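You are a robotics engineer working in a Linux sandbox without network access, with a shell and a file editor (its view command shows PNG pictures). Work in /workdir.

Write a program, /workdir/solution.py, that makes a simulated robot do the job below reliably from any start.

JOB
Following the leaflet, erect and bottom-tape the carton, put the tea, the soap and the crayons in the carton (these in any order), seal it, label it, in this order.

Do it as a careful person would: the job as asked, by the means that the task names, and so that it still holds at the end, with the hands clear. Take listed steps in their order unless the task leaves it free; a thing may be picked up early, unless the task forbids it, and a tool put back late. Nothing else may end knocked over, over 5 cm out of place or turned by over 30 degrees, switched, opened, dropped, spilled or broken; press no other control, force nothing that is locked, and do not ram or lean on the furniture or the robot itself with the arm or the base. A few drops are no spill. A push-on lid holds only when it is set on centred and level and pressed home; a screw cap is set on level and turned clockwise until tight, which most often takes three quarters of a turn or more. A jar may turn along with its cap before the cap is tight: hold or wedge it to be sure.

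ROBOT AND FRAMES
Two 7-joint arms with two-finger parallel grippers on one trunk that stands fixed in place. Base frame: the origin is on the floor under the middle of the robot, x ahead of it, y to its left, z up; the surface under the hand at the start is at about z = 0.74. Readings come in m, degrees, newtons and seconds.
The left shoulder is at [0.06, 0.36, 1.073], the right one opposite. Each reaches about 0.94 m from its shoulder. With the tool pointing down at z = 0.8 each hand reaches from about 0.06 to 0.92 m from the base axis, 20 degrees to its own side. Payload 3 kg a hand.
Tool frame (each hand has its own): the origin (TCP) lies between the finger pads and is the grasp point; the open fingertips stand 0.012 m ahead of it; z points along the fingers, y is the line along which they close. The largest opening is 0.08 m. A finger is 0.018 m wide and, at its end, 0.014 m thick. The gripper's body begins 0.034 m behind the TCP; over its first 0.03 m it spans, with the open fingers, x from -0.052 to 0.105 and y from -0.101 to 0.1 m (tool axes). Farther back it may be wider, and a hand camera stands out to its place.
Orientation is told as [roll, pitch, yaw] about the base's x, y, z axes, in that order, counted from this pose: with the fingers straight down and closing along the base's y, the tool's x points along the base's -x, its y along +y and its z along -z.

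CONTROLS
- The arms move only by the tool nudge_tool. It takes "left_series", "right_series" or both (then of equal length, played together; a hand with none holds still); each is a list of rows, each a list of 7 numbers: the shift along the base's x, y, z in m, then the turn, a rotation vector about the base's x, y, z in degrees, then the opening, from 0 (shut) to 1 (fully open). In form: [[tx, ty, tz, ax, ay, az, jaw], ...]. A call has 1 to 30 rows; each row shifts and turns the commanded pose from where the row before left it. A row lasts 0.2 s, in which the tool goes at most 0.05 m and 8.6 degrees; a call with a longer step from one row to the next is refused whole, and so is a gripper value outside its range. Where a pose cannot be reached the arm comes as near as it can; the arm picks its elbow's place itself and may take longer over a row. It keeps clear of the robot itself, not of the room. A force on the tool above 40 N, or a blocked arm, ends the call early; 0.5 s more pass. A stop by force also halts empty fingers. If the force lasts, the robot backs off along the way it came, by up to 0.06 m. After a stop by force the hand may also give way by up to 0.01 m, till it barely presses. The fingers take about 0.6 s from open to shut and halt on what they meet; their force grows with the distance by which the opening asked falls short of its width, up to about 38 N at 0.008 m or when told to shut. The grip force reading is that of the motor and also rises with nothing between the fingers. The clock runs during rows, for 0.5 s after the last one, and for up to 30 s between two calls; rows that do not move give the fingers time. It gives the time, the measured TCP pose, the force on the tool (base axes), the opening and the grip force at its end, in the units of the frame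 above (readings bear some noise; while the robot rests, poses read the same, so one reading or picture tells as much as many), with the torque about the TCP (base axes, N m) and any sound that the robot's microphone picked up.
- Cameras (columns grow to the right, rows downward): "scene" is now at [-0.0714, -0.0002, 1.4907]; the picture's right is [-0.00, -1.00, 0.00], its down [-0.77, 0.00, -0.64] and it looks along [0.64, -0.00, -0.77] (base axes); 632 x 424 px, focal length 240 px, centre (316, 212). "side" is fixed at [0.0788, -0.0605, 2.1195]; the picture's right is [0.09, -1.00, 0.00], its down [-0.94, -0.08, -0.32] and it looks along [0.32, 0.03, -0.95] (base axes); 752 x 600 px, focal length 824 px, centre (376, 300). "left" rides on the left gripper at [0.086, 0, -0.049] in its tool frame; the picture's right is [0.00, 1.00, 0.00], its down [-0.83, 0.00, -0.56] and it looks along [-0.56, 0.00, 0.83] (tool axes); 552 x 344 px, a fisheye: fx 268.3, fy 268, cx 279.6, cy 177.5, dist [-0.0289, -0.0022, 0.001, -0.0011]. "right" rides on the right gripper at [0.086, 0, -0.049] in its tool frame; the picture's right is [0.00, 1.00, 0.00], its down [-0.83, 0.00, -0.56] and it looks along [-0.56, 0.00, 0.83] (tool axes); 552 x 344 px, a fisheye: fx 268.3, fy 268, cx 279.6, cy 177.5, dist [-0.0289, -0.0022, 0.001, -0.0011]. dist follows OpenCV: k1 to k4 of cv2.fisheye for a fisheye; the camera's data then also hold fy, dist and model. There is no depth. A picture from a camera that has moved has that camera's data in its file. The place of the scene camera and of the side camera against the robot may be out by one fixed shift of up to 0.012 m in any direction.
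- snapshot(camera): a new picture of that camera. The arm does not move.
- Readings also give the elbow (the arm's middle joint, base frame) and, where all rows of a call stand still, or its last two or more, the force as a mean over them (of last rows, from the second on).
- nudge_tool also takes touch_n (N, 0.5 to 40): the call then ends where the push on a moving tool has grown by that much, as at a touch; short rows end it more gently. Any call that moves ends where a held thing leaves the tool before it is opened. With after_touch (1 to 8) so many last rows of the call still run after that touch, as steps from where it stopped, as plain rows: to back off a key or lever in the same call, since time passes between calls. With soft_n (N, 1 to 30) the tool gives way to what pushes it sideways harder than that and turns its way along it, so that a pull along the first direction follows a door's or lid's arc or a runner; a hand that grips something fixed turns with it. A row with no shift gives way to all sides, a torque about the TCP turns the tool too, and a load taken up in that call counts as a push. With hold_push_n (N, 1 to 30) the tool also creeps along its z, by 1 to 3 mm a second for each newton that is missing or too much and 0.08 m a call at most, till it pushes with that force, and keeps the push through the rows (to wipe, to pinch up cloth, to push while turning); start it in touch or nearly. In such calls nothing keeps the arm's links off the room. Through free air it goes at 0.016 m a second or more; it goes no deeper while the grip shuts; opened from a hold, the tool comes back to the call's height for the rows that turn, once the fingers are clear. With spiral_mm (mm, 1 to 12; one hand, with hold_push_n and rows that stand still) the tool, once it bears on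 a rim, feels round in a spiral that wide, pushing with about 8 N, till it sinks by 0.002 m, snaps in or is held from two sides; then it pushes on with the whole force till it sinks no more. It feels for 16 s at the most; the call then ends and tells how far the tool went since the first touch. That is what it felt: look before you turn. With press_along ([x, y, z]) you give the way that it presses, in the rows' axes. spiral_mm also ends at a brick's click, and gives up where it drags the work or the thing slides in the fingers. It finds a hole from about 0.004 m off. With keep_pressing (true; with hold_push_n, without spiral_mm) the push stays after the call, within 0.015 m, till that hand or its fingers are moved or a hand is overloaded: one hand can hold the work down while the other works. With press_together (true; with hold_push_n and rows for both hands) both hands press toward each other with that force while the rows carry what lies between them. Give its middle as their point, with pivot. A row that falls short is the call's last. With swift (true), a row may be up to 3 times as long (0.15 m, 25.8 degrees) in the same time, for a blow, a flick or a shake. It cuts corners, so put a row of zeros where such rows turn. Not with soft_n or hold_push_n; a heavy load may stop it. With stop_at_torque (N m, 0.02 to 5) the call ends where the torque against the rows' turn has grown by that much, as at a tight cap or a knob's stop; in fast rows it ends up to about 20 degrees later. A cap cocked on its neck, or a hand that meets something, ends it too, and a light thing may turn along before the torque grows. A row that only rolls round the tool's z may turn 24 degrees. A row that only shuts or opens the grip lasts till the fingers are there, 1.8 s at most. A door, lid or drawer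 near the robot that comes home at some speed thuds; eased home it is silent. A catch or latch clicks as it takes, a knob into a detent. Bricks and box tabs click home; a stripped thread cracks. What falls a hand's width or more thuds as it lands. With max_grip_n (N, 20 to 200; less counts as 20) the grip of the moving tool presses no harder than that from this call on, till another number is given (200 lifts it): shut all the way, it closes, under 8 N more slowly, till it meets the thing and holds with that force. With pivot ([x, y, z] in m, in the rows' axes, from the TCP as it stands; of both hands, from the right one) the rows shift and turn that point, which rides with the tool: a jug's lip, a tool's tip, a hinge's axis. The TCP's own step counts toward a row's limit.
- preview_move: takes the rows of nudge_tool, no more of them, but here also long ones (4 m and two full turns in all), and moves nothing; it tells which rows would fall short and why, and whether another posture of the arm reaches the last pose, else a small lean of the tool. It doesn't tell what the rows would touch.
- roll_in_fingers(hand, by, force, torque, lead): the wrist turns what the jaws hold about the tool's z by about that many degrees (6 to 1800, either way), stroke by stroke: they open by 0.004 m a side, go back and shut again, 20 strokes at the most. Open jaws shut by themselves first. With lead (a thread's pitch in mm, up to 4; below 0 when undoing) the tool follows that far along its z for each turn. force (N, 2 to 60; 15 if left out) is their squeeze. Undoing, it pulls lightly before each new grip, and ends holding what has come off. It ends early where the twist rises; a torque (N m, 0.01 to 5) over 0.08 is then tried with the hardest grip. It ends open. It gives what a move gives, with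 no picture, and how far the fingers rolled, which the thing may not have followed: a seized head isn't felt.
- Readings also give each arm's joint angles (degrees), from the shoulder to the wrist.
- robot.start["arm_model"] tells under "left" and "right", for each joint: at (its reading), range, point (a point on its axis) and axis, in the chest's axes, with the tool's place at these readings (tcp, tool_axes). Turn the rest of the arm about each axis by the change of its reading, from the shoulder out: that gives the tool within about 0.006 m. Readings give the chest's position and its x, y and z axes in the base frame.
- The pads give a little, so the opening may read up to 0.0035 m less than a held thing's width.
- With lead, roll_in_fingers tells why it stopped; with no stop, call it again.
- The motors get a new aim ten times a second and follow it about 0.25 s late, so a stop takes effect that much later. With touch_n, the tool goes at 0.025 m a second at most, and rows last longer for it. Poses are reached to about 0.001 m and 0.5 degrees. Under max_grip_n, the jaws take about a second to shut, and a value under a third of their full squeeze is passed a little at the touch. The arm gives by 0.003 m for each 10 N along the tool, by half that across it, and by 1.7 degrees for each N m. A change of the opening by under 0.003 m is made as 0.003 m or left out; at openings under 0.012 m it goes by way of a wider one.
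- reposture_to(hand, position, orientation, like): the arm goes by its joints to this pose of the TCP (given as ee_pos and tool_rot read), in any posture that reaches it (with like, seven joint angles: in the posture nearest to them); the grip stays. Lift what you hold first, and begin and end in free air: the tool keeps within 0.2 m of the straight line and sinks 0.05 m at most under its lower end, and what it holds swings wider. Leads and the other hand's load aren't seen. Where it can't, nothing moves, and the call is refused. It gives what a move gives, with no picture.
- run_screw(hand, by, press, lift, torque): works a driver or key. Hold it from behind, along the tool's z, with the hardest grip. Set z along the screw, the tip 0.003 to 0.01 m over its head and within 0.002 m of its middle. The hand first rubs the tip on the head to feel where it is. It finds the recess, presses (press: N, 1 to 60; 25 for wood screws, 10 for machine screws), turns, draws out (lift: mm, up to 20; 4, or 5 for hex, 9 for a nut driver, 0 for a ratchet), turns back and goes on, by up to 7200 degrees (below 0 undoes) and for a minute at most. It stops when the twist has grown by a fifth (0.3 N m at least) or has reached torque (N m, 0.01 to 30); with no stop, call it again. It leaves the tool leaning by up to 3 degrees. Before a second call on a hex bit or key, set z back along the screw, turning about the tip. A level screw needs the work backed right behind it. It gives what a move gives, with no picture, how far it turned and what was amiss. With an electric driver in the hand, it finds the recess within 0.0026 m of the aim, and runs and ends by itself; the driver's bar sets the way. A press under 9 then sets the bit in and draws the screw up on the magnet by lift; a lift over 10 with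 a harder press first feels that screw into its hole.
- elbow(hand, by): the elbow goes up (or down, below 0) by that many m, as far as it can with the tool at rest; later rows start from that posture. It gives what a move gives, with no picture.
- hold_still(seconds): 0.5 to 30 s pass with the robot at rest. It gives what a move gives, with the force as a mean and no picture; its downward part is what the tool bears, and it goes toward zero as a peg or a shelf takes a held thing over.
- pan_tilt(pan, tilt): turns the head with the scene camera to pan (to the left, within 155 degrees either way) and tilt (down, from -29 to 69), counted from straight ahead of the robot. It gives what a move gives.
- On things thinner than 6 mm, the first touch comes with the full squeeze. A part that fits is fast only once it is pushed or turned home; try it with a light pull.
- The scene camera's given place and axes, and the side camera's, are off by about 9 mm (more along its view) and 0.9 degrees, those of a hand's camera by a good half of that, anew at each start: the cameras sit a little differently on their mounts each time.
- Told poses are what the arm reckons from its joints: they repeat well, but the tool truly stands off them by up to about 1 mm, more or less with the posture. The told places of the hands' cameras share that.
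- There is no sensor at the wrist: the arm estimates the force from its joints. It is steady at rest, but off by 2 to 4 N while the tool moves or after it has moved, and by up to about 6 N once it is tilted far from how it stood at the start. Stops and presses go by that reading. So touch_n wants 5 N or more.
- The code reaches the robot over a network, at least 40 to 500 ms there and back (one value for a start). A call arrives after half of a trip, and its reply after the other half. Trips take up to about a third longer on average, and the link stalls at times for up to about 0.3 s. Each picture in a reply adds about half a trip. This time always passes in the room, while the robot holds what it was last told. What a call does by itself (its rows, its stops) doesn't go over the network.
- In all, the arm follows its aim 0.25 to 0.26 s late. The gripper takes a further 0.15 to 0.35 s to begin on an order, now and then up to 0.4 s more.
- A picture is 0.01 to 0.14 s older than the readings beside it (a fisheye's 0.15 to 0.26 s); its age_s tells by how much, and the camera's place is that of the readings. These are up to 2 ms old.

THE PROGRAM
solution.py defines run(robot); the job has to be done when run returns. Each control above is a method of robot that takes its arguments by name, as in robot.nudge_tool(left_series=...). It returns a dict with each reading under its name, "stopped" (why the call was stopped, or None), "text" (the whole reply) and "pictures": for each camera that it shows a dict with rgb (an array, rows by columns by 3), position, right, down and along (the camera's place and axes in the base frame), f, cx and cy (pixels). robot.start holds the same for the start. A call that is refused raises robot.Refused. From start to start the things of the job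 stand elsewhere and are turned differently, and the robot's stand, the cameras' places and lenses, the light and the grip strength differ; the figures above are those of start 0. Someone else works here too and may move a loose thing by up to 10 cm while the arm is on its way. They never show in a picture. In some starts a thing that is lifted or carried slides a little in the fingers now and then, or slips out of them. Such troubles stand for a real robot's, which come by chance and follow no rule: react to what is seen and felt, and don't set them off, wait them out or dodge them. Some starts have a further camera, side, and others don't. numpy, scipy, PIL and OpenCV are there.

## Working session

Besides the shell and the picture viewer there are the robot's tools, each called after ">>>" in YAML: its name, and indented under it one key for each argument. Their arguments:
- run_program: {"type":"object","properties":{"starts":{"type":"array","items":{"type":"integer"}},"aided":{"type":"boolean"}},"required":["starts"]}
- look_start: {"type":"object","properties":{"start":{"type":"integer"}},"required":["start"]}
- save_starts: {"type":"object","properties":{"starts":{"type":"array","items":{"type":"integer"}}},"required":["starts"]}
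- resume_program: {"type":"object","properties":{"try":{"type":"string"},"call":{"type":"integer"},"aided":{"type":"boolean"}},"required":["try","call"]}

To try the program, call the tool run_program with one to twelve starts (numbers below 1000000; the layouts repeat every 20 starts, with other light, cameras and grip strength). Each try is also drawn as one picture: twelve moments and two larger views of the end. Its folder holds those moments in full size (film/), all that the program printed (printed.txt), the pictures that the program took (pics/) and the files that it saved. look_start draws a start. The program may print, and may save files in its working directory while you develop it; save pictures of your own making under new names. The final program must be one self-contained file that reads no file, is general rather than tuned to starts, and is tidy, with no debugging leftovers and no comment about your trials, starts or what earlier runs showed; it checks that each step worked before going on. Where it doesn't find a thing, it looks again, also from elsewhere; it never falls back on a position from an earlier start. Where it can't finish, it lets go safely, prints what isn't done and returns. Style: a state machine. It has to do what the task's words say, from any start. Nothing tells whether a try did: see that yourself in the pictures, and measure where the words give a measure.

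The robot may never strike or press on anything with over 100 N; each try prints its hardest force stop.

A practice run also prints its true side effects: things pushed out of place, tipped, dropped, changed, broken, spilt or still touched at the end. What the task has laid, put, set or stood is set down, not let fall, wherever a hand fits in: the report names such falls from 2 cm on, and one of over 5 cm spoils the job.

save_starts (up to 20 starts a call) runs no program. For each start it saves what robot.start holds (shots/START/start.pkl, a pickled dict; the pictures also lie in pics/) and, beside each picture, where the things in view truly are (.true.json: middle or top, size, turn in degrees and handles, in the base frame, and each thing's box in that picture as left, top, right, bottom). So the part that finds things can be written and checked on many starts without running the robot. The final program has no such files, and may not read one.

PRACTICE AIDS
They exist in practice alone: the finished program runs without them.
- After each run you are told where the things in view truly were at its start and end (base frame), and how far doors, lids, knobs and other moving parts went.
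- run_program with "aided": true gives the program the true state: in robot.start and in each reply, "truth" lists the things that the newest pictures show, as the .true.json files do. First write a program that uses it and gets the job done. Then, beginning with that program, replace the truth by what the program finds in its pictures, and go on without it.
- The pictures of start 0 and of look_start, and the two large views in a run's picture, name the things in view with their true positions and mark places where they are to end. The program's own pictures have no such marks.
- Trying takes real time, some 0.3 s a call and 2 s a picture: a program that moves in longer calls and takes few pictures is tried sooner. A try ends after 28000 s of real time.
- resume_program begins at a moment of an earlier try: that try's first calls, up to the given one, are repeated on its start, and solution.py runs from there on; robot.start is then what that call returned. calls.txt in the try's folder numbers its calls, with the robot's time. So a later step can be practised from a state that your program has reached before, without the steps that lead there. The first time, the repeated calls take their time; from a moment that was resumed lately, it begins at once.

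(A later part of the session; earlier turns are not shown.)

```bash
cd /workdir; cat src/a_base.py src/a_pic.py
```

```text
"""Erects, bottom-tapes, packs, seals and labels a carton with two arms.

The job is a state machine (class Job). Every state measures what it works on with the hand
cameras, acts, checks the outcome and names the next state. Lengths are in m, angles in degrees.
"""
from collections import Counter, namedtuple
from contextlib import suppress
from copy import copy
from itertools import combinations, permutations, product

import cv2
import numpy as np
from scipy.optimize import least_squares
from scipy.spatial.transform import Rotation

# ---------------------------------------------------------------------------- sizes of things

TABLE = 0.74
LENGTH, WIDTH, CARD, FLAP = 0.204, 0.144, 0.0035, 0.071     # carton, between the middles of its walls
RIM = {'bottom': 0.172, 'top': 0.103}                       # height of the long hinges of the end that is up
FLAT = (0.344, 0.243)                                       # the carton as it lies folded
GOODS = {'tea': (0.075, 0.05, 0.06), 'soap': (0.085, 0.052, 0.034), 'crayons': (0.1, 0.048, 0.028)}
LABEL = (0.113, 0.066)
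FEEDER = (0.118, 0.12, 0.075)
LEAFLET, LEAFLET_SLOPE = (0.193, 0.42, 0.265), 0.5
GUN_GRIP = np.array([-0.026, -0.016, 0.029])                # on the handle, from the lying gun's middle
ROLLER = np.array([0.168, -0.037, 0.0])                     # the gun's roller, from that grip
HANDS = ('left', 'right')
SIDE = {'left': 1, 'right': -1}

# ---------------------------------------------------------------------------- geometry

X, Y, UP = np.eye(3)
SHOULDER = {hand: np.array([0.06, 0.36 * side, 1.073]) for hand, side in SIDE.items()}
DOWN = np.diag([-1.0, 1.0, -1.0])                           # the tool's axes with the fingers straight down


def vec(*parts):
    return np.array(parts, float)


def unit(v):
    return v / np.maximum(np.linalg.norm(v, axis=-1, keepdims=True), 1e-12)


def sin(angle):
    return np.sin(np.radians(angle))


def cos(angle):
    return np.cos(np.radians(angle))


def acos(value):
    return np.degrees(np.arccos(np.clip(value, -1, 1)))


def wrap(angle, period=360):
    return (angle + period / 2) % period - period / 2


def level(angle):
    """The level unit vector with this heading."""
    return np.array([cos(angle), sin(angle), 0 * angle]).T


def heading_of(v):
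    return np.degrees(np.arctan2(v[..., 1], v[..., 0]))


def turn(rotation_vector):
    return Rotation.from_rotvec(rotation_vector, degrees=True).as_matrix()


def turn_between(start, end):
    return Rotation.from_matrix(end @ start.T).as_rotvec(degrees=True)


class Spot:
    """A place on the table with a heading: a points ahead, n to the left. Calling it gives a point."""

    def __init__(self, x, y, heading):
        self.x, self.y, self.heading = x, y, heading
        self.origin, self.a, self.n = vec(x, y, TABLE), level(heading), level(heading + 90)
        self.axes = np.stack([self.a, self.n, UP], 1)

    def __call__(self, ahead=0.0, left=0.0, up=0.0):
        return self.origin + self.axes @ vec(ahead, left, up)

    def __iter__(self):
        return iter((self.x, self.y, self.heading))

    def __repr__(self):
        return f'({self.x:.3f}, {self.y:.3f}) heading {self.heading:.1f}'

    def world(self, points):
        return self.origin + np.asarray(points) @ self.axes.T

    def local(self, points):
        return (points - self.origin) @ self.axes

    def moved(self, ahead=0.0, left=0.0, by=0.0):
        return Spot(*self(ahead, left)[:2], self.heading + by)

    def toward(self, other, share):
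        x, y, _ = self.origin + share * (other.origin - self.origin)
        return Spot(x, y, self.heading + share * wrap(other.heading - self.heading))

    def near(self, other, distance, angle):
        return (np.linalg.norm(self.origin - other.origin) < distance
                and abs(wrap(self.heading - other.heading)) <= angle)


class Pose(namedtuple('Pose', 'p R jaw', defaults=[None])):
    """The TCP, the tool's axes and the opening (None: as it is)."""

    def shifted(self, by):
        return self._replace(p=self.p + by)

    def raised(self, by):
        return self.shifted(by * UP)

    def at_height(self, height):
        return self.raised(TABLE + height - self.p[2])

    def opened(self, jaw):
        return self._replace(jaw=jaw)


def tool_axes(z, x):
    z = unit(z)
    x = unit(x - z * (x @ z))
    return np.stack([x, np.cross(z, x), z], 1)


def leaning(toward, angle, camera_up=False):
    """Fingers tilted from straight down toward a level direction; the camera is behind or above them."""
    side = 1 if camera_up else -1
    return tool_axes(toward * sin(angle) - UP * cos(angle), side * (toward * cos(angle) + UP * sin(angle)))


def touching(point, R, jaw=None, with_part=(0, 0, 0.012)):
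    """The pose that brings a part of the hand (by default the fingertips) to a point."""
    return Pose(point - R @ vec(*with_part), R, jaw)


def looking(eye, target, ahead=None):
    """The pose that puts the hand's camera at eye, aimed at target, the fingers on the side ahead."""
    along = unit(target - eye)
    ahead = unit(along * vec(1, 1, 0)) if ahead is None else ahead
    down = unit(ahead - along * (ahead @ along))
    R = tool_axes(0.827 * along - 0.562 * down, -0.562 * along - 0.827 * down)
    return touching(eye, R, 1.0, (0.086, 0, -0.049))


# ---------------------------------------------------------------------------- moving the arms

def posture(hand, p, R):
    """The seven joint angles with which an arm, its elbow up, takes a pose (or many places p)."""
    upper, lower = 0.3266, 0.3928                   # shoulder to elbow to wrist
    flange = p - 0.207 * R[:, 2] - SHOULDER[hand]
    forearm, under = unit(flange * (1, 1, 0)), -UP
    for _ in range(6):
        across = forearm @ R[:, :2]
        bent = np.where(((forearm - under / 2) @ R[:, :2] * across).sum(-1) < 0, -1, 1)     # the wrist bends a little backward too
        back = -unit(across) * bent[..., None]
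        wrist = flange + 0.088 * back @ R[:, :2].T
        out, reach = unit(wrist * (1, 1, 0)), np.clip(np.linalg.norm(wrist, axis=-1), 0.1, 0.719)
        slope = acos(unit(wrist)[..., 2])
        lean = slope - acos((reach ** 2 + upper ** 2 - lower ** 2) / (2 * reach * upper)) - 14.6
        pitch = slope + acos((reach ** 2 + lower ** 2 - upper ** 2) / (2 * reach * lower)) + 12.1
        forearm, under = (sin(angle)[..., None] * out + cos(angle)[..., None] * UP for angle in (pitch, pitch + 90))
    mirror = -SIDE[hand]
    return np.stack([mirror * heading_of(out), lean, 0 * lean, pitch - lean,
                     mirror * np.degrees(np.arctan2(bent * (np.cross(forearm, under) @ R[:, 2]), bent * (under @ R[:, 2]))),
                     bent * acos(forearm @ R[:, 2]), wrap(45 - mirror * heading_of(back)) - 45], -1)


def strain(hand, p, R):
    """0 where an arm takes a pose with ease, about 1 where one of its joints comes to its end."""
    _, _, _, elbow, twist, bend, last = np.moveaxis(posture(hand, p, R), -1, 0)
    return np.max([(90 - elbow) / 45, (elbow - 158) / 14, (abs(twist) - 125) / 35, (-10 - bend) / 20,
                   (abs(last + 45) - 135) / 30, 0 * elbow], 0)


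class Trouble(Exception):
    """A step did not go as meant."""


class Arms:
    """Moves the hands through lists of poses and keeps the newest readings."""

    MIDDLE_YAW = {'left': -40, 'right': 25}     # a hand never turns through the yaw opposite to this
    PARK = {'left': looking(vec(0.4, 0.6, 1.24), vec(0.56, 0.44, TABLE), X),
            'right': looking(vec(0.38, -0.32, 1.24), vec(0.56, -0.22, TABLE), X)}

    def __init__(self, robot):
        self.robot, self.reading, self.heard = robot, robot.start, ''
        self.aim = {h: self.pose(h).opened(min(1.0, self.width(h) / 0.08)) for h in HANDS}

    def pose(self, hand):
        R = Rotation.from_euler('xyz', self.reading[hand + '_tool_rot'], degrees=True).as_matrix() @ DOWN
        return Pose(vec(*self.reading[hand + '_ee_pos']), R)

    def width(self, hand):
        return self.reading[hand + '_width']

    def force(self, hand):
        return vec(*self.reading[hand + '_wrist_force'])

    def holds(self, hand):
        return self.aim[hand].jaw == 0 and self.width(hand) > 0.012

    def call(self, control, **arguments):
        self.reading = getattr(self.robot, control)(**arguments)
        self.heard += ' '.join(line for line in self.reading['text'].splitlines() if line.startswith('heard'))
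        if self.reading['stopped']:
            self.aim = {h: self.pose(h).opened(self.aim[h].jaw) for h in HANDS}
            raise Trouble(self.reading['stopped'])

    def wait(self, seconds):
        self.call('hold_still', seconds=seconds)

    def tilt_and_yaw(self, hand, R):
        axis = np.cross(-UP, R[:, 2])
        tilt = unit(axis) * np.degrees(np.arctan2(np.linalg.norm(axis), -R[2, 2]))
        yaw = heading_of(-turn(-tilt) @ R[:, 0])
        return vec(tilt[0], tilt[1], self.MIDDLE_YAW[hand] + wrap(yaw - self.MIDDLE_YAW[hand]))

    def between(self, hand, start, end, count):
        """count poses that lead from start to end, the tilt and the yaw changing evenly."""
        a, b = self.tilt_and_yaw(hand, start.R), self.tilt_and_yaw(hand, end.R)
        jaw = start.jaw if end.jaw is None else end.jaw
        poses = []
        for share in np.arange(1, count + 1) / count:
            v = a + share * (b - a)
            poses.append(Pose(start.p + share * (end.p - start.p), turn(v * (1, 1, 0)) @ turn(v * UP) @ DOWN, jaw))
        return poses

    def go(self, left=(), right=(), step=0.04, exact=True):
        """Both hands pass their poses in time with each other, at most step a row."""
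        ways = {h: list(way) for h, way in zip(HANDS, (left, right)) if len(way)}
        paths = {h: [self.aim[h]] for h in ways}
        for i in range(max(map(len, ways.values()))):
            ends = {h: way[min(i, len(way) - 1)] for h, way in ways.items()}
            count = 1
            for h, end in ends.items():
                start = paths[h][-1]
                change = self.tilt_and_yaw(h, end.R) - self.tilt_and_yaw(h, start.R)
                count = max(count, np.linalg.norm(end.p - start.p) / step, (np.hypot(*change[:2]) + abs(change[2])) / 8)
            for h, end in ends.items():
                paths[h] += self.between(h, paths[h][-1], end, int(np.ceil(count)))
        self.follow({h: path[1:] for h, path in paths.items()}, exact)

    def follow(self, paths, exact):
        while any(paths.values()):
            series = {}
            for h in paths:
                part, paths[h] = [self.aim[h]] + paths[h][:30], paths[h][30:]
                series[h + '_series'] = [[*map(float, b.p - a.p), *map(float, turn_between(a.R, b.R)), float(b.jaw)]
                                         for a, b in zip(part, part[1:])]
                self.aim[h] = part[-1]
            self.call('nudge_tool', **series)
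            short = [h for h in paths if any(key.startswith(h + ' hand out of reach') for key in self.reading)]
            for h in short:
                meant, self.aim[h] = self.aim[h], self.pose(h).opened(self.aim[h].jaw)
                miss = np.linalg.norm(meant.p - self.aim[h].p) + np.linalg.norm(turn_between(meant.R, self.aim[h].R)) / 500
                if miss > (0.012 if exact else 0.1):
                    raise Trouble(f'the {h} hand cannot reach its pose')
            if short and any(paths.values()):
                return self.go(**paths, exact=exact)

    def move(self, hand, *poses, **options):
        self.go(**{hand: poses}, **options)

    def grip(self, hand, jaw):
        self.move(hand, self.aim[hand].opened(jaw))
        return self.width(hand)

    def press(self, hand, pose, force):
        """Brings a hand down on something at about this pose, till it bears on it with that force."""
        self.move(hand, pose.raised(0.006), step=0.015)
        self.move(hand, pose.raised(-0.001), step=0.003)
        for _ in range(6):
            missing = force - self.force(hand)[2]
            if missing < 3:
                return
            self.move(hand, self.aim[hand].raised(-min(missing / 3500, 0.004)), step=0.002)
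        raise Trouble(f'there is nothing under the {hand} hand')

    def travel(self, exact=True, **goals):
        """Hands rise clear of everything on the table, swing over their goals and come down to them."""
        low = {h: [self.aloft(self.aim[h])] for h in goals if self.aim[h].p[2] < TABLE + 0.31}
        if low:
            self.go(**low, exact=False)
        for h in [h for h in goals if not self.swing(h, self.aloft(goals[h]))]:
            self.cross(h, self.aloft(goals[h]))
        self.go(**{h: [goal] for h, goal in goals.items()}, exact=exact)

    @staticmethod
    def aloft(pose):
        return pose.at_height(max(0.33, pose.p[2] - TABLE))

    def swing(self, hand, pose):
        """Goes to a pose by the joints and so sheds the crooked posture that builds up over rows. Tells whether it could."""
        joints = posture(hand, pose.p, pose.R)
        if np.linalg.norm(pose.p - self.aim[hand].p) < 0.03 and abs(joints - self.reading[hand + '_joint angles']).max() < 15:
            return True
        try:
            self.call('reposture_to', hand=hand, position=pose.p.tolist(), like=joints.tolist(),
                      orientation=Rotation.from_matrix(pose.R @ DOWN).as_euler('xyz', degrees=True).tolist())
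        except self.robot.Refused:
            return False
        self.aim[hand] = pose.opened(self.aim[hand].jaw)
        return True

    def cross(self, hand, pose):
        """Goes through free air: by the joints if that can be done, else by rows."""
        if not self.swing(hand, pose):
            self.move(hand, pose, exact=False)
            self.straighten(hand)

    def straighten(self, hand):
        self.call('elbow', hand=hand, by=0.3)
        self.swing(hand, self.aim[hand])

    def park(self, *hands):
        """Takes hands out of the way, to where they overlook the table."""
        away = [h for h in hands or HANDS if np.linalg.norm(self.aim[h].p - self.PARK[h].p) > 0.005]
        if away:
            self.travel(**{h: self.PARK[h] for h in away})
# ---------------------------------------------------------------------------- pictures

class Camera:
    """A hand's fisheye camera. mount: how far it sits off its told place (a shift and a turn in its own axes)."""

    def __init__(self, told, mount=np.zeros(6)):
        axes = np.array([told['right'], told['down'], told['along']], float).T
        self.eye, self.axes = told['position'] + axes @ mount[:3], axes @ turn(mount[3:])
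        self.focal, self.centre = vec(told['f'], told['fy']), vec(told['cx'], told['cy'])
        self.stretch = np.r_[np.flip(told['dist']), 1]

    def project(self, points):
        local = (points - self.eye) @ self.axes
        angle = np.minimum(np.arctan2(np.hypot(local[..., 0], local[..., 1]), local[..., 2]), 1.5)[..., None]
        return self.centre + self.focal * unit(local[..., :2]) * angle * np.polyval(self.stretch, angle ** 2)

    def rays(self, pixels):
        flat = (pixels - self.centre) / self.focal
        angles = np.linspace(0, 1.5, 300)
        angle = np.interp(np.linalg.norm(flat, axis=-1, keepdims=True), angles * np.polyval(self.stretch, angles ** 2), angles)
        return np.concatenate([unit(flat) * np.sin(angle), np.cos(angle)], -1) @ self.axes.T


def sample(image, pixels):
    """An image's values at any array of pixel places; 0 outside it."""
    flat = pixels.reshape(-1, 2).astype(np.float32)
    rows = np.resize(flat, (len(flat) // 1024 + 1, 1024, 2))
    values = cv2.remap(image, rows, None, cv2.INTER_LINEAR)
    return values.reshape(-1, *image.shape[2:])[:len(flat)].reshape(pixels.shape[:-1] + image.shape[2:])


def grid(xs, ys, z):
    return np.stack(np.broadcast_arrays(np.asarray(xs)[:, None], np.asarray(ys), z), -1)


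def landmarks(told):
    """SIFT features of a picture, found in its view from above: their pixels and their descriptors."""
    camera, step = Camera(told), 0.0016
    plane = grid(np.arange(0.2, 1.3, step), np.arange(-0.6, 0.85, step), TABLE + 0.03)
    grey = cv2.cvtColor(told['rgb'], cv2.COLOR_RGB2GRAY)
    grey = cv2.convertScaleAbs(grey, alpha=200 / max(np.percentile(grey, 90), 1))
    points, descriptors = cv2.SIFT_create(1200, contrastThreshold=0.02).detectAndCompute(sample(grey, camera.project(plane)), None)
    return camera.project(plane[0, 0] + np.array([(*point.pt[::-1], 0) for point in points]) * step), descriptors


def fit_mounts(views):
    """The mounts of both cameras with which the rays to the same landmarks meet. views: (hand, picture) pairs."""
    features = [landmarks(told) for _, told in views]
    pairs = []
    for i, j in combinations(range(len(views)), 2):
        matches = cv2.BFMatcher().knnMatch(features[i][1], features[j][1], k=2)
        matches = [(best.queryIdx, best.trainIdx) for best, other in matches if best.distance < 0.8 * other.distance]
        if matches:
            pairs.append([(k, features[k][0][list(indices)]) for k, indices in zip((i, j), zip(*matches))])
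    usual = np.tile((0.004, 0.004, 0.005, 0.4, 0.4, 0.4), (2, 1))

    def misses(values):
        mounts = dict(zip(HANDS, values.reshape(2, 6) * usual))
        cameras = [Camera(told, mounts[hand]) for hand, told in views]
        out = []
        for (i, first), (j, second) in pairs:
            a, b, base = cameras[i].rays(first), cameras[j].rays(second), unit(cameras[j].eye - cameras[i].eye)
            out.append(cameras[i].focal[0] * (np.cross(a, b) @ base) / np.sqrt(2 - (a @ base) ** 2 - (b @ base) ** 2))
        return np.concatenate(out)

    values = np.zeros(12)
    for pixels in (12, 4, 1.5):
        sound = abs(misses(values)) < pixels
        values = least_squares(lambda v: np.r_[misses(v)[sound], 0.15 * v], values, loss='soft_l1', f_scale=pixels / 5).x
    return dict(zip(HANDS, values.reshape(2, 6) * usual))


def log_colours(told):
    """For each pixel: red over green, green over blue, and green, as logarithms."""
    return np.log(cv2.GaussianBlur(told['rgb'].astype(np.float32), (0, 0), 0.8) + 4) @ np.float32([[1, 0, 0], [-1, 1, 1], [0, -1, 0]])


def table_colour(pictures):
    """The commonest colour where the table is."""
    places = grid(np.arange(0.45, 0.8, 0.025), np.arange(-0.25, 0.75, 0.025), TABLE)
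    seen = np.vstack([sample(log_colours(told), Camera(told).project(places)).reshape(-1, 3) for told in pictures])
    seen = seen[(seen[:, 2] > 3) & (seen[:, 0] + seen[:, 1] < 0.5)]
    alike = np.linalg.norm((seen[:, None] - seen) * (1, 1, 0.1), axis=2) < 0.03
    return np.median(seen[alike[alike.sum(1).argmax()]], 0)


def ramp(values, none, full):
    return np.clip((values - none) / (full - none), 0, 1)


def closed(mask, size):
    return cv2.morphologyEx(mask, cv2.MORPH_CLOSE, np.ones((size, size)))


class Picture(Camera):
    """A hand camera's picture, its colours counted from the table's."""

    TINTS = {'card': (0.16, 0.19), 'tape': (0.36, 0.52), 'red': (0.8, -0.04), 'paper': (-0.05, -0.1), 'feeder': (-0.11, -0.21),
             'tea': (-0.3, 0.09), 'soap': (0.02, 0.3), 'crayons': (-0.36, -0.5)}

    def __init__(self, told, mount, table):
        super().__init__(told, mount)
        self.colour = log_colours(told) - table
        rows, columns = np.indices(self.colour.shape[:2])
        across, down = (columns - self.centre[0]) / self.focal[0], (rows - self.centre[1]) / self.focal[1]
        fingers = (down > 0.24 + np.maximum(abs(across) - 0.6, 0)) & (abs(across) > 0.27) | (down > 0.55)
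        self.clear = np.float32((np.hypot(across, down) < 0.99) & ~fingers)
        smooth = cv2.GaussianBlur(self.colour * np.float32((1.5, 1.5, 1)), (0, 0), 0.8)
        slope = ((cv2.Sobel(smooth, -1, 1, 0) + 1j * cv2.Sobel(smooth, -1, 0, 1)) ** 2).sum(2) / 64
        slope /= np.sqrt(abs(slope)) + 1e-9                     # its angle is twice that of an edge's normal
        slope = cv2.GaussianBlur(np.dstack([slope.real, slope.imag]), (0, 0), 1.0)
        strongest = cv2.blur(cv2.dilate(np.linalg.norm(slope, axis=2), np.ones((7, 7))), (5, 5))
        self.edges = np.dstack([slope / np.hypot(strongest, 0.012)[..., None], self.clear])

    def tinted(self, name):
        """How surely, from 0 to 1, each pixel has the hue of a thing."""
        tint = (self.colour[..., 0] + 1j * self.colour[..., 1]) / complex(*self.TINTS[name])
        return np.float32(ramp(tint.real, 0.4, 0.7) * ramp(abs(np.angle(tint, deg=True)), 28, 18)) * self.clear

    def white(self, least=-0.1):
        return self.tinted('paper') * ramp(self.colour[..., 2], least - 0.15, least)

    def bare(self):
        return ramp(np.hypot(self.colour[..., 0], self.colour[..., 1]), 0.06, 0.04) * self.clear

    def at(self, image, points):
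        return sample(image, self.project(points))

    def sees(self, points, faces):
        """Which points are hidden by none of some rectangles."""
        corner, sides = faces[:, 0] - self.eye, faces[:, (1, 3)] - faces[:, :1]
        normal, sight = np.cross(sides[:, 0], sides[:, 1]), points - self.eye
        share = (corner * normal).sum(1) / (sight @ normal.T + 1e-15)
        hidden = share < 0.992
        for side in sides[:, 0], sides[:, 1]:
            hidden &= abs((share * (sight @ side.T) - (corner * side).sum(1)) / (side * side).sum(1) - 0.5) < 0.5
        return ~hidden.any(-1)
```

```bash
cd /workdir; cat src/a_shapes.py src/b_eyes.py
```

```text
# ---------------------------------------------------------------------------- fitting shapes to pictures

def face(middle, along, up):
    """The rectangle that rises by up from a side with this middle."""
    return [middle - along / 2, middle + along / 2, middle + along / 2 + up, middle - along / 2 + up]


def cuboid(size, foot=(0, 0, 0)):
    a, n, up = np.diag(size)
    sides = [face(s * across / 2, along, up) for s in (1, -1) for across, along in ((a, n), (n, a))]
    return np.array(sides + [face(up - a / 2, n, a), face(-a / 2, n, a)]) + foot


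def agreement(faces, picture, mask):
    """The area of a shape's silhouette, the mask's sum over it, the length of its edges in view and how much of that shows."""
    shares = np.arange(16)[:, None] / 16
    ring = (faces[:, :, None] * (1 - shares) + np.roll(faces, -1, 1)[:, :, None] * shares).reshape(len(faces), -1, 3)
    pixels = picture.project(ring)
    cover = np.zeros(mask.shape, np.uint8)
    for polygon in np.int32(pixels[:, ::2] * 16):
        cv2.fillPoly(cover, [polygon], 1, shift=4)
    piece = np.roll(pixels[:, ::2], -1, 1) - pixels[:, ::2]
    real, imaginary, clear = np.moveaxis(sample(picture.edges, pixels[:, 1::2]), -1, 0)
    shown = np.maximum(-real * cos(2 * heading_of(piece)) - imaginary * sin(2 * heading_of(piece)), 0) ** 2
    length = np.linalg.norm(piece, axis=-1)
    breadth = 2 * abs((pixels[:, 1::2, 0] * piece[..., 1]).sum(1)) / length.sum(1)      # the edges of a face seen edge-on count once
    length *= clear * picture.sees(ring[:, 1::2], faces) * np.interp(breadth, (2, 6), (0.5, 1))[:, None]
    area = cv2.countNonZero(cover)
    return area * cv2.mean(picture.clear, cover)[0], area * cv2.mean(mask, cover)[0], length.sum(), (length * shown).sum()


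def climb(score, values, steps, halvings):
    """The values near these with the highest score, sought in ever smaller steps."""
    best, moves = score(values), np.diag(steps)[np.nonzero(steps)]
    for _ in range(halvings):
        start = None
        while start is not values:
            start = values
            for move in (*moves, *-moves, None):
                trial = 2 * values - start if move is None else values + move
                if (value := score(trial)) > best:
                    values, best = trial, value
        moves = moves / 2
    return values


Fit = namedtuple('Fit', 'score spot rest shape')


class Shape:
    """How a thing looks, and the spot where it is expected. Its values: x, y, heading and the rest of what can change about it."""

    rest, steps, headings, tries = (), (0.008, 0.008, 6), range(0, 360, 15), 6
    patch, patch_size = (0, 0, 0), 0.1                  # where on the thing most of its colour is
    least_cover, least_edges, rank = 0.5, 0.3, 0        # a shape of a higher rank is preferred wherever it fits

    def __init__(self, guess=None):
        self.guess = guess

    def faces(self, values):
        return Spot(*values).world(self.own_faces)

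    def plausible(self, values, pictures):
        return True

    def candidates(self, pictures, masks, table):
        """Spots with all headings, where the pictures show most of the thing's colour on the table."""
        places = grid(np.arange(0.15, 1.15, 0.01), np.arange(-0.65, 0.9, 0.01), TABLE + self.patch[2])
        shown = sum(p.at(np.maximum(mask - 0.25, 0), places) for p, mask in zip(pictures, masks))
        clear = sum(p.at(p.clear, places) for p in pictures)
        share = cv2.GaussianBlur(shown / (clear + 0.5) * (table.margin(places) > 0), (0, 0), self.patch_size / 0.01)
        for _ in range(2):
            peak = places[np.unravel_index(share.argmax(), share.shape)]
            share[np.linalg.norm(places - peak, axis=-1) < 2 * self.patch_size] = 0
            yield from (Spot(*peak[:2], heading).moved(-self.patch[0], -self.patch[1]) for heading in self.headings)

    def fit(self, pictures, table=None):
        """The fit that explains the pictures best, near the guess or anywhere on a table; None if it is poor."""
        masks = [np.float32(self.mask(p)) * p.clear for p in pictures]

        def totals(values):
            faces = self.faces(values)
            return np.sum([agreement(faces, *view) for view in zip(pictures, masks)], 0)

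        def rough(values):
            return totals(values) @ (0, 1, 0, 0.5)

        def fine(values):
            return totals(values) @ (0, 1, -3, 12)

        starts = [vec(*self.guess, *self.rest)] if self.guess else []
        if table:
            starts += sorted((vec(*spot, *self.rest) for spot in self.candidates(pictures, masks, table)), key=rough)[-self.tries:]
        fits = [self.polish(fine, climb(rough, start, 2 * vec(*self.steps), 3)) for start in starts]
        best = max(fits, key=lambda values: (self.plausible(values, pictures), fine(values)))
        hops = [np.r_[best[:2] + size * level(best[2] + by)[:2], best[2:]] for size in (0.007, 0.014) for by in range(0, 360, 90)]
        best = self.polish(fine, max([best] + [climb(fine, hop, vec(*self.steps) / 4, 2) for hop in hops], key=fine))
        area, covered, length, shown = totals(best)
        self.dbg = round(float(covered / (area + 1)), 2), round(float(shown / (length + 1)), 2), round(fine(best))
        if area > 200 and covered > self.least_cover * area and shown > self.least_edges * length and self.plausible(best, pictures):
            return Fit(fine(best), Spot(*best[:2], wrap(best[2])), best[3:], self)
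        return None

    def polish(self, score, values):
        return climb(score, values, vec(*self.steps) / 2, 5)


def best_fit(shapes, pictures, table=None):
    return max(filter(None, (shape.fit(pictures, table) for shape in shapes)), key=lambda fit: (fit.shape.rank, fit.score), default=None)


class GoodShape(Shape):
    headings, patch_size, least_cover, least_edges = range(0, 180, 15), 0.035, 0.0, 0.35

    def __init__(self, name, size, guess=None):
        super().__init__(guess)
        self.name, self.size, self.own_faces, self.patch = name, size, cuboid(size), 0.7 * size[2] * UP

    def mask(self, picture):
        return np.maximum(2 * picture.tinted(self.name), 1.2 * closed(picture.white(-0.5), 7)) - 1


class FlatShape(Shape):
    name, steps = 'flat carton', (0.008, 0.008, 3)
    own_faces = np.array([face(vec(a, -0.0008, z), FLAT[1] * Y, vec(length, 0, rise))
                          for a, z, length, rise in ((-0.1725, 0.007, 0.14, 0.005), (-0.0325, 0.0127, 0.202, 0))])

    def mask(self, picture):
        return 2 * closed(picture.tinted('card'), 7) - 1

    def plausible(self, values, pictures):
        """The dark slots between the flaps are behind the middle."""
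        slots = [Spot(*values).world(grid(a + np.arange(-0.012, 0.013, 0.002), np.r_[-0.11:-0.06:8j, 0.06:0.11:8j], 0.011))
                 for a in (-0.031, 0.031)]
        behind, ahead = (sum(np.ptp(p.at(p.colour[..., 2] * p.clear, slot).mean(1)) for p in pictures) for slot in slots)
        return behind > ahead


class GunShape(Shape):
    """The red parts of the lying gun: its handle and the middle of its hub."""

    name, headings, patch, patch_size = 'tape gun', range(0, 360, 5), (0.046, 0.008, 0.056), 0.03
    own_faces = np.vstack([cuboid((0.133, 0.021, 0.023), (-0.086, -0.0175, 0.0175)), [face(patch - 0.024 * X, 0.048 * Y, 0.048 * X)]])

    def mask(self, picture):
        return 2 * picture.tinted('red') - 1


class HeldGunShape(GunShape):
    """The handle, as far as the gun's frame leaves it in view. Its values: a slide along the left tool's x and z, a turn about its y."""

    steps = (0.004, 0.004, 2)
    own_faces = cuboid((0.119, 0.021, 0.023), (-0.067, 0, -0.012))

    def __init__(self, hand):
        super().__init__(Spot(0, 0, 0))
        self.hand = hand

    def faces(self, values):
        in_hand = self.own_faces @ turn(Y * values[2]) + (values[0], 0, values[1])
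        return self.hand.p + in_hand @ self.hand.R.T


class FeederShape(Shape):
    """The feeder with the label that stands out of it, about the label's middle."""

    name, patch, patch_size, least_cover = 'label', (0.035, 0, 0.06), 0.06, 0.1
    own_faces = np.vstack([cuboid(FEEDER - vec(0.011, 0, 0.001), 0.0315 * X),
                           [face(vec(-LABEL[0] / 2, 0, FEEDER[2]), LABEL[1] * Y, LABEL[0] * X)]])

    def mask(self, picture):
        body = picture.tinted('feeder') * ramp(picture.colour[..., 2], -0.1, -0.3)
        return np.maximum(2 * body, 1.2 * closed(picture.white(), 9)) - 1


class LeafletShape(Shape):
    name, steps, headings, patch, least_cover = 'leaflet', (0.02, 0.02, 6), range(-45, 46, 15), (-0.04, 0, 0.11), 0.3
    own_faces = np.array([face(-LEAFLET[0] / 2 * X, LEAFLET[1] * Y, LEAFLET[2] * vec(LEAFLET_SLOPE, 0, 1))])

    def mask(self, picture):
        paper = picture.white()
        printed = cv2.dilate(np.float32(closed(paper, 15) - paper > 0.7), np.ones((31, 31)))
        return closed(paper, 25) * (1 + printed) - 1


# flaps: how far the near, far, left and right flap of the end that is up are folded in.
Carton = namedtuple('Carton', 'box skew flaps end')
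SEALED = (90, 90, 90, 90)
SEAM = grid(np.linspace(-0.095, 0.095, 20), (-0.008, 0.008), CARD)


class CartonShape(Shape):
    """The standing carton. The rest of its values are the skew and the four flaps."""

    name, steps, headings, tries = 'carton', (0.008, 0.008, 4, 4, 0, 0, 0, 0), range(-60, 91, 30), 2
    patch, patch_size, least_cover = (0, 0, 0.1), 0.08, 0.35

    def __init__(self, guess):
        super().__init__(guess.box)
        self.end, self.rest = guess.end, (guess.skew, *guess.flaps)
        self.rank = self.sealed = guess.flaps == SEALED

    def faces(self, values):
        x, y, heading, skew, *flaps = values
        long, short = level(heading), level(heading + skew)
        along, out = np.array([short, short, long, long]), level(heading + vec(skew + 90, skew - 90, 90, -90))
        feet = vec(x, y, TABLE + 0.001) + [-0.1 * long, 0.1 * long, 0.07 * short, -0.07 * short] + 0.002 * out
        wall, flap, height, angle = np.array([(0.14, 0.14, 0.205, 0.205), (0.135, 0.135, 0.194, 0.194),
                                              RIM[self.end] + 0.001 - vec(CARD, CARD, 0, 0), flaps])[..., None]
        sides = np.hstack([face(feet, wall * along, height * UP),
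                           face(feet + height * UP, flap * along, FLAP * (UP * cos(angle) - out * sin(angle)))]).swapaxes(0, 1)
        return sides if self.end == 'bottom' else np.vstack([sides, [face(feet[0], WIDTH * short, LENGTH * long)]])

    def mask(self, picture):
        card = np.maximum(picture.tinted('card'), picture.tinted('tape'))
        return np.maximum(2 * card, ramp(picture.colour[..., 2], -1.2, -1.6)) - 1

    def plausible(self, values, pictures):
        """It looks the same from behind, but is never turned that far. If it is sealed, there is tape on the seam."""
        seam = Spot(*values[:3]).world(SEAM + RIM[self.end] * UP)
        return abs(wrap(values[2] - 15)) < 90 and all(p.at(p.tinted('tape'), seam).mean() > 0.3 for p in pictures if self.sealed)

    def polish(self, fine, values):
        if self.sealed:
            return super().polish(fine, values)

        def score(trial):
            return fine(trial) - 12 * np.minimum(abs(trial[4:] - self.rest[1:]), 20).sum()

        for _ in range(2):
            values = climb(score, values, vec(*self.steps) / 2, 2)
            for i in 6, 7, 4, 5:
                covered = max(values[6:]) > 25
                angles = range(-90, 70, 4) if i > 5 else [88] if covered else range(-30, 70, 4)
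                values = max((np.r_[values[:i], angle, values[i + 1:]] for angle in angles), key=score)
        return climb(score, values, vec(0.004, 0.004, 2, 2, 0, 0, 4, 4) + vec(0, 0, 0, 0, 4, 4, 0, 0) * (not covered), 4)


class Table:
    """The outline of the table: the rectangle round all that the pictures show bare."""

    def __init__(self, pictures):
        places = grid(np.arange(0.1, 1.3, 0.004), np.arange(-0.7, 1.0, 0.004), TABLE)
        bare, clear = sum(p.at(p.bare(), places) for p in pictures), sum(p.at(p.clear, places) for p in pictures)
        bare = cv2.morphologyEx(np.uint8(bare > 0.4 * clear + 0.5), cv2.MORPH_OPEN, np.ones((6, 6)))
        _, parts, stats, _ = cv2.connectedComponentsWithStats(closed(bare, 25))
        corners = cv2.boxPoints(cv2.minAreaRect(np.float32(places[parts == 1 + stats[1:, cv2.CC_STAT_AREA].argmax(), :2])))
        self.corners = corners if cv2.contourArea(corners, True) > 0 else corners[::-1]

    def margin(self, points):
        """How far points lie within the outline."""
        sides = unit(np.roll(self.corners, -1, 0) - self.corners)
        inward = np.c_[-sides[:, 1], sides[:, 0]]
        return (points[..., :2] @ inward.T - (self.corners * inward).sum(1)).min(-1)
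# ---------------------------------------------------------------------------- seeing

def viewing(hand, target, offset):
    """The pose that looks at a target from about this offset, but not from too near the shoulder."""
    x, y, _ = target + offset - SHOULDER[hand]
    eye = target + offset + max(np.sqrt(max(0.33 ** 2 - y ** 2, 0)) - x, 0) * X
    return looking(eye, target, unit((target - eye + 0.12 * (target - SHOULDER[hand])) * (1, 1, 0) + max(eye[0] - target[0], 0) * X))


def overview(x, apart, z, aim, roll):
    return {h: looking(vec(x, 0.09 + side * apart, z), vec(aim, 0.09 + side * 0.19, TABLE), level(-side * roll))
            for h, side in SIDE.items()}


class Eyes:
    """Finds and checks things with the hand cameras."""

    OVERVIEWS = (overview(0.42, 0.39, 1.12, 0.62, 45), overview(0.3, 0.26, 1.08, 0.7, 0),
                 overview(0.45, 0.34, 1.15, 0.62, -50), overview(0.58, 0.29, 1.22, 0.6, 0))

    def __init__(self, robot, arms):
        self.robot, self.arms = robot, arms
        self.mounts = self.colours = self.table = self.pictures = None

    def snapshots(self, poses):
        away = {h: pose for h, pose in poses.items() if np.linalg.norm(self.arms.aim[h].p - pose.p) > 0.02}
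        if away:
            self.arms.travel(exact=False, **away)
        self.arms.wait(0.5)                             # a picture is older than the pose told with it
        return [(h, self.robot.snapshot(camera=h)['pictures'][h]) for h in poses]

    def develop(self, snapshots):
        self.pictures = [Picture(told, self.mounts[h], self.colours[h]) for h, told in snapshots]
        return self.pictures

    def look(self, **poses):
        return self.develop(self.snapshots(poses))

    def glance(self, hand):
        return self.look(**{hand: self.arms.aim[hand]})

    # ---- finding

    def survey(self):
        """Calibrates the cameras and finds everything: the layout, and the flat carton's spot."""
        snapshots = [snapshot for poses in self.OVERVIEWS for snapshot in self.snapshots(poses)]
        self.mounts = fit_mounts(snapshots)
        self.colours = {h: table_colour([told for hand, told in snapshots if hand == h]) for h in HANDS}
        pictures = self.develop(snapshots)
        self.table = Table(pictures)

        def place(shape):
            return (shape.fit(pictures, self.table) or self.search([shape])).spot

        goods = {name: Block(place(GoodShape(name, size)), size) for name, size in GOODS.items()}
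        return Layout(self.table, place(LeafletShape()), place(FeederShape()), place(GunShape()), goods), place(FlatShape())

    def search(self, shapes):
        """Looks the whole table over from other places."""
        for poses in (Arms.PARK, *self.OVERVIEWS):
            pictures = self.look(**{h: poses[h] for h in HANDS if not self.arms.holds(h)})
            if fit := best_fit(shapes, pictures, self.table):
                return fit
        raise Trouble(f'the {shapes[0].name} is not to be seen')

    def find(self, shapes, view):
        """Measures a thing that has one of these shapes. view gives the poses that see a spot well."""
        for _ in range(3):
            fit = best_fit(shapes, self.look(**view(shapes[0].guess)), self.table)
            if fit and fit.spot.near(shapes[0].guess, 0.04, 180):
                return fit
            fit = fit or self.search(shapes)
            for shape in shapes:
                shape.guess = fit.spot
        raise Trouble(f'the {shapes[0].name} cannot be measured')

    def flat(self, guess):
        def view(flat):
            return {h: viewing(h, flat() + 0.03 * X, vec(-0.17, side * 0.2, 0.33)) for h, side in SIDE.items()}

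        return self.find([FlatShape(guess)], view).spot

    def carton(self, *guesses):
        """The carton, which is about like one of some guesses: a Carton if it stands, a Spot if it lies flat."""
        def view(box):
            middle = box(up=RIM[guesses[0].end] - 0.04)
            return {h: viewing(h, middle + vec(0.02, -side * 0.03, 0), vec(-0.17, side * 0.25, 0.29))
                    for h, side in SIDE.items() if not self.arms.holds(h)}

        fit = self.find([CartonShape(guess) if isinstance(guess, Carton) else FlatShape(guess) for guess in guesses], view)
        return Carton(fit.spot, fit.rest[0], tuple(fit.rest[1:]), fit.shape.end) if len(fit.rest) else fit.spot

    def good(self, name, guess):
        def view(spot):
            return {'right': viewing('right', spot(), 0.3 * UP - 0.13 * unit((spot() - SHOULDER['right']) * (1, 1, 0)))}

        sizes = [size for size in permutations(GOODS[name]) if size[0] > size[1]]           # it may lie on any side
        fit = self.find([GoodShape(name, size, guess.spot) for size in sizes], view)
        return Block(fit.spot, fit.shape.size)

    def gun(self, guess):
        def view(gun):
            return {'left': viewing('left', gun(0.01), 0.29 * UP - 0.11 * gun.a)}

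        return self.find([GunShape(guess)], view).spot

    def label(self, guess):
        def view(label):
            return {'right': looking(label(-0.09, -0.03, 0.29), label(-0.01, 0, FEEDER[2]), label.a)}

        return self.find([FeederShape(guess)], view).spot

    def gun_slip(self):
        """How the gun has moved between the left pads."""
        hand = self.arms.pose('left')
        handle = hand.p - 0.04 * hand.R[:, 0]
        for offset in (-0.17, -0.24, 0.01), (-0.08, -0.3, 0.04):
            if fit := HeldGunShape(hand).fit(self.look(right=looking(handle + offset, handle, UP))):
                return vec(*fit.spot)
        raise Trouble("the gun's handle is not to be seen in the hand")

    # ---- checking

    def share(self, colour, points):
        """How many of some points have a colour in one of the latest pictures."""
        return np.max([p.at(p.tinted(colour), points) for p in self.pictures], 0).mean()

    def good_in_place(self, name, good):
        fit = GoodShape(name, good.size, good.spot).fit(self.glance('right'))
        return fit and fit.spot.near(good.spot, 0.008, 6)

    def gun_in_place(self, gun):
        self.glance('left')
        return self.share('red', gun.world(grid(np.linspace(-0.13, -0.06, 15), (-0.02, -0.014), 0.04))) > 0.8

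    def flat_in_place(self, flat):
        self.glance('right')
        around = grid(np.linspace(-0.2, 0.2, 21), np.linspace(-0.15, 0.15, 16), 0.011)
        return self.share('card', flat.world(around[(abs(around[..., :2]) > vec(*FLAT) / 2 + 0.02).any(-1)])) < 0.15

    def holds(self, box, name):
        """Whether the latest pictures show a good through the open top of the carton."""
        return self.share(name, box.world(grid(np.linspace(-0.09, 0.09, 37), np.linspace(-0.06, 0.06, 25), RIM['top']))) > 0.055

    def taped(self, box, rim):
        """Whether the tape on the seam goes on down the far wall."""
        self.look(right=looking(box(0.2, -0.08, 0.37), box(0.22, -0.04), -level(60)))
        tab, beside = (self.share('tape', box.world(list(product([0.104], (-n, n), rim - np.linspace(0.01, 0.035, 8)))))
                       for n in (0.008, 0.045))
        return tab - beside > 0.2

    def labelled(self, label, height):
        return self.share('paper', label.world(grid(np.linspace(-0.04, 0.04, 17), np.linspace(-0.02, 0.02, 9), height))) > 0.4
```

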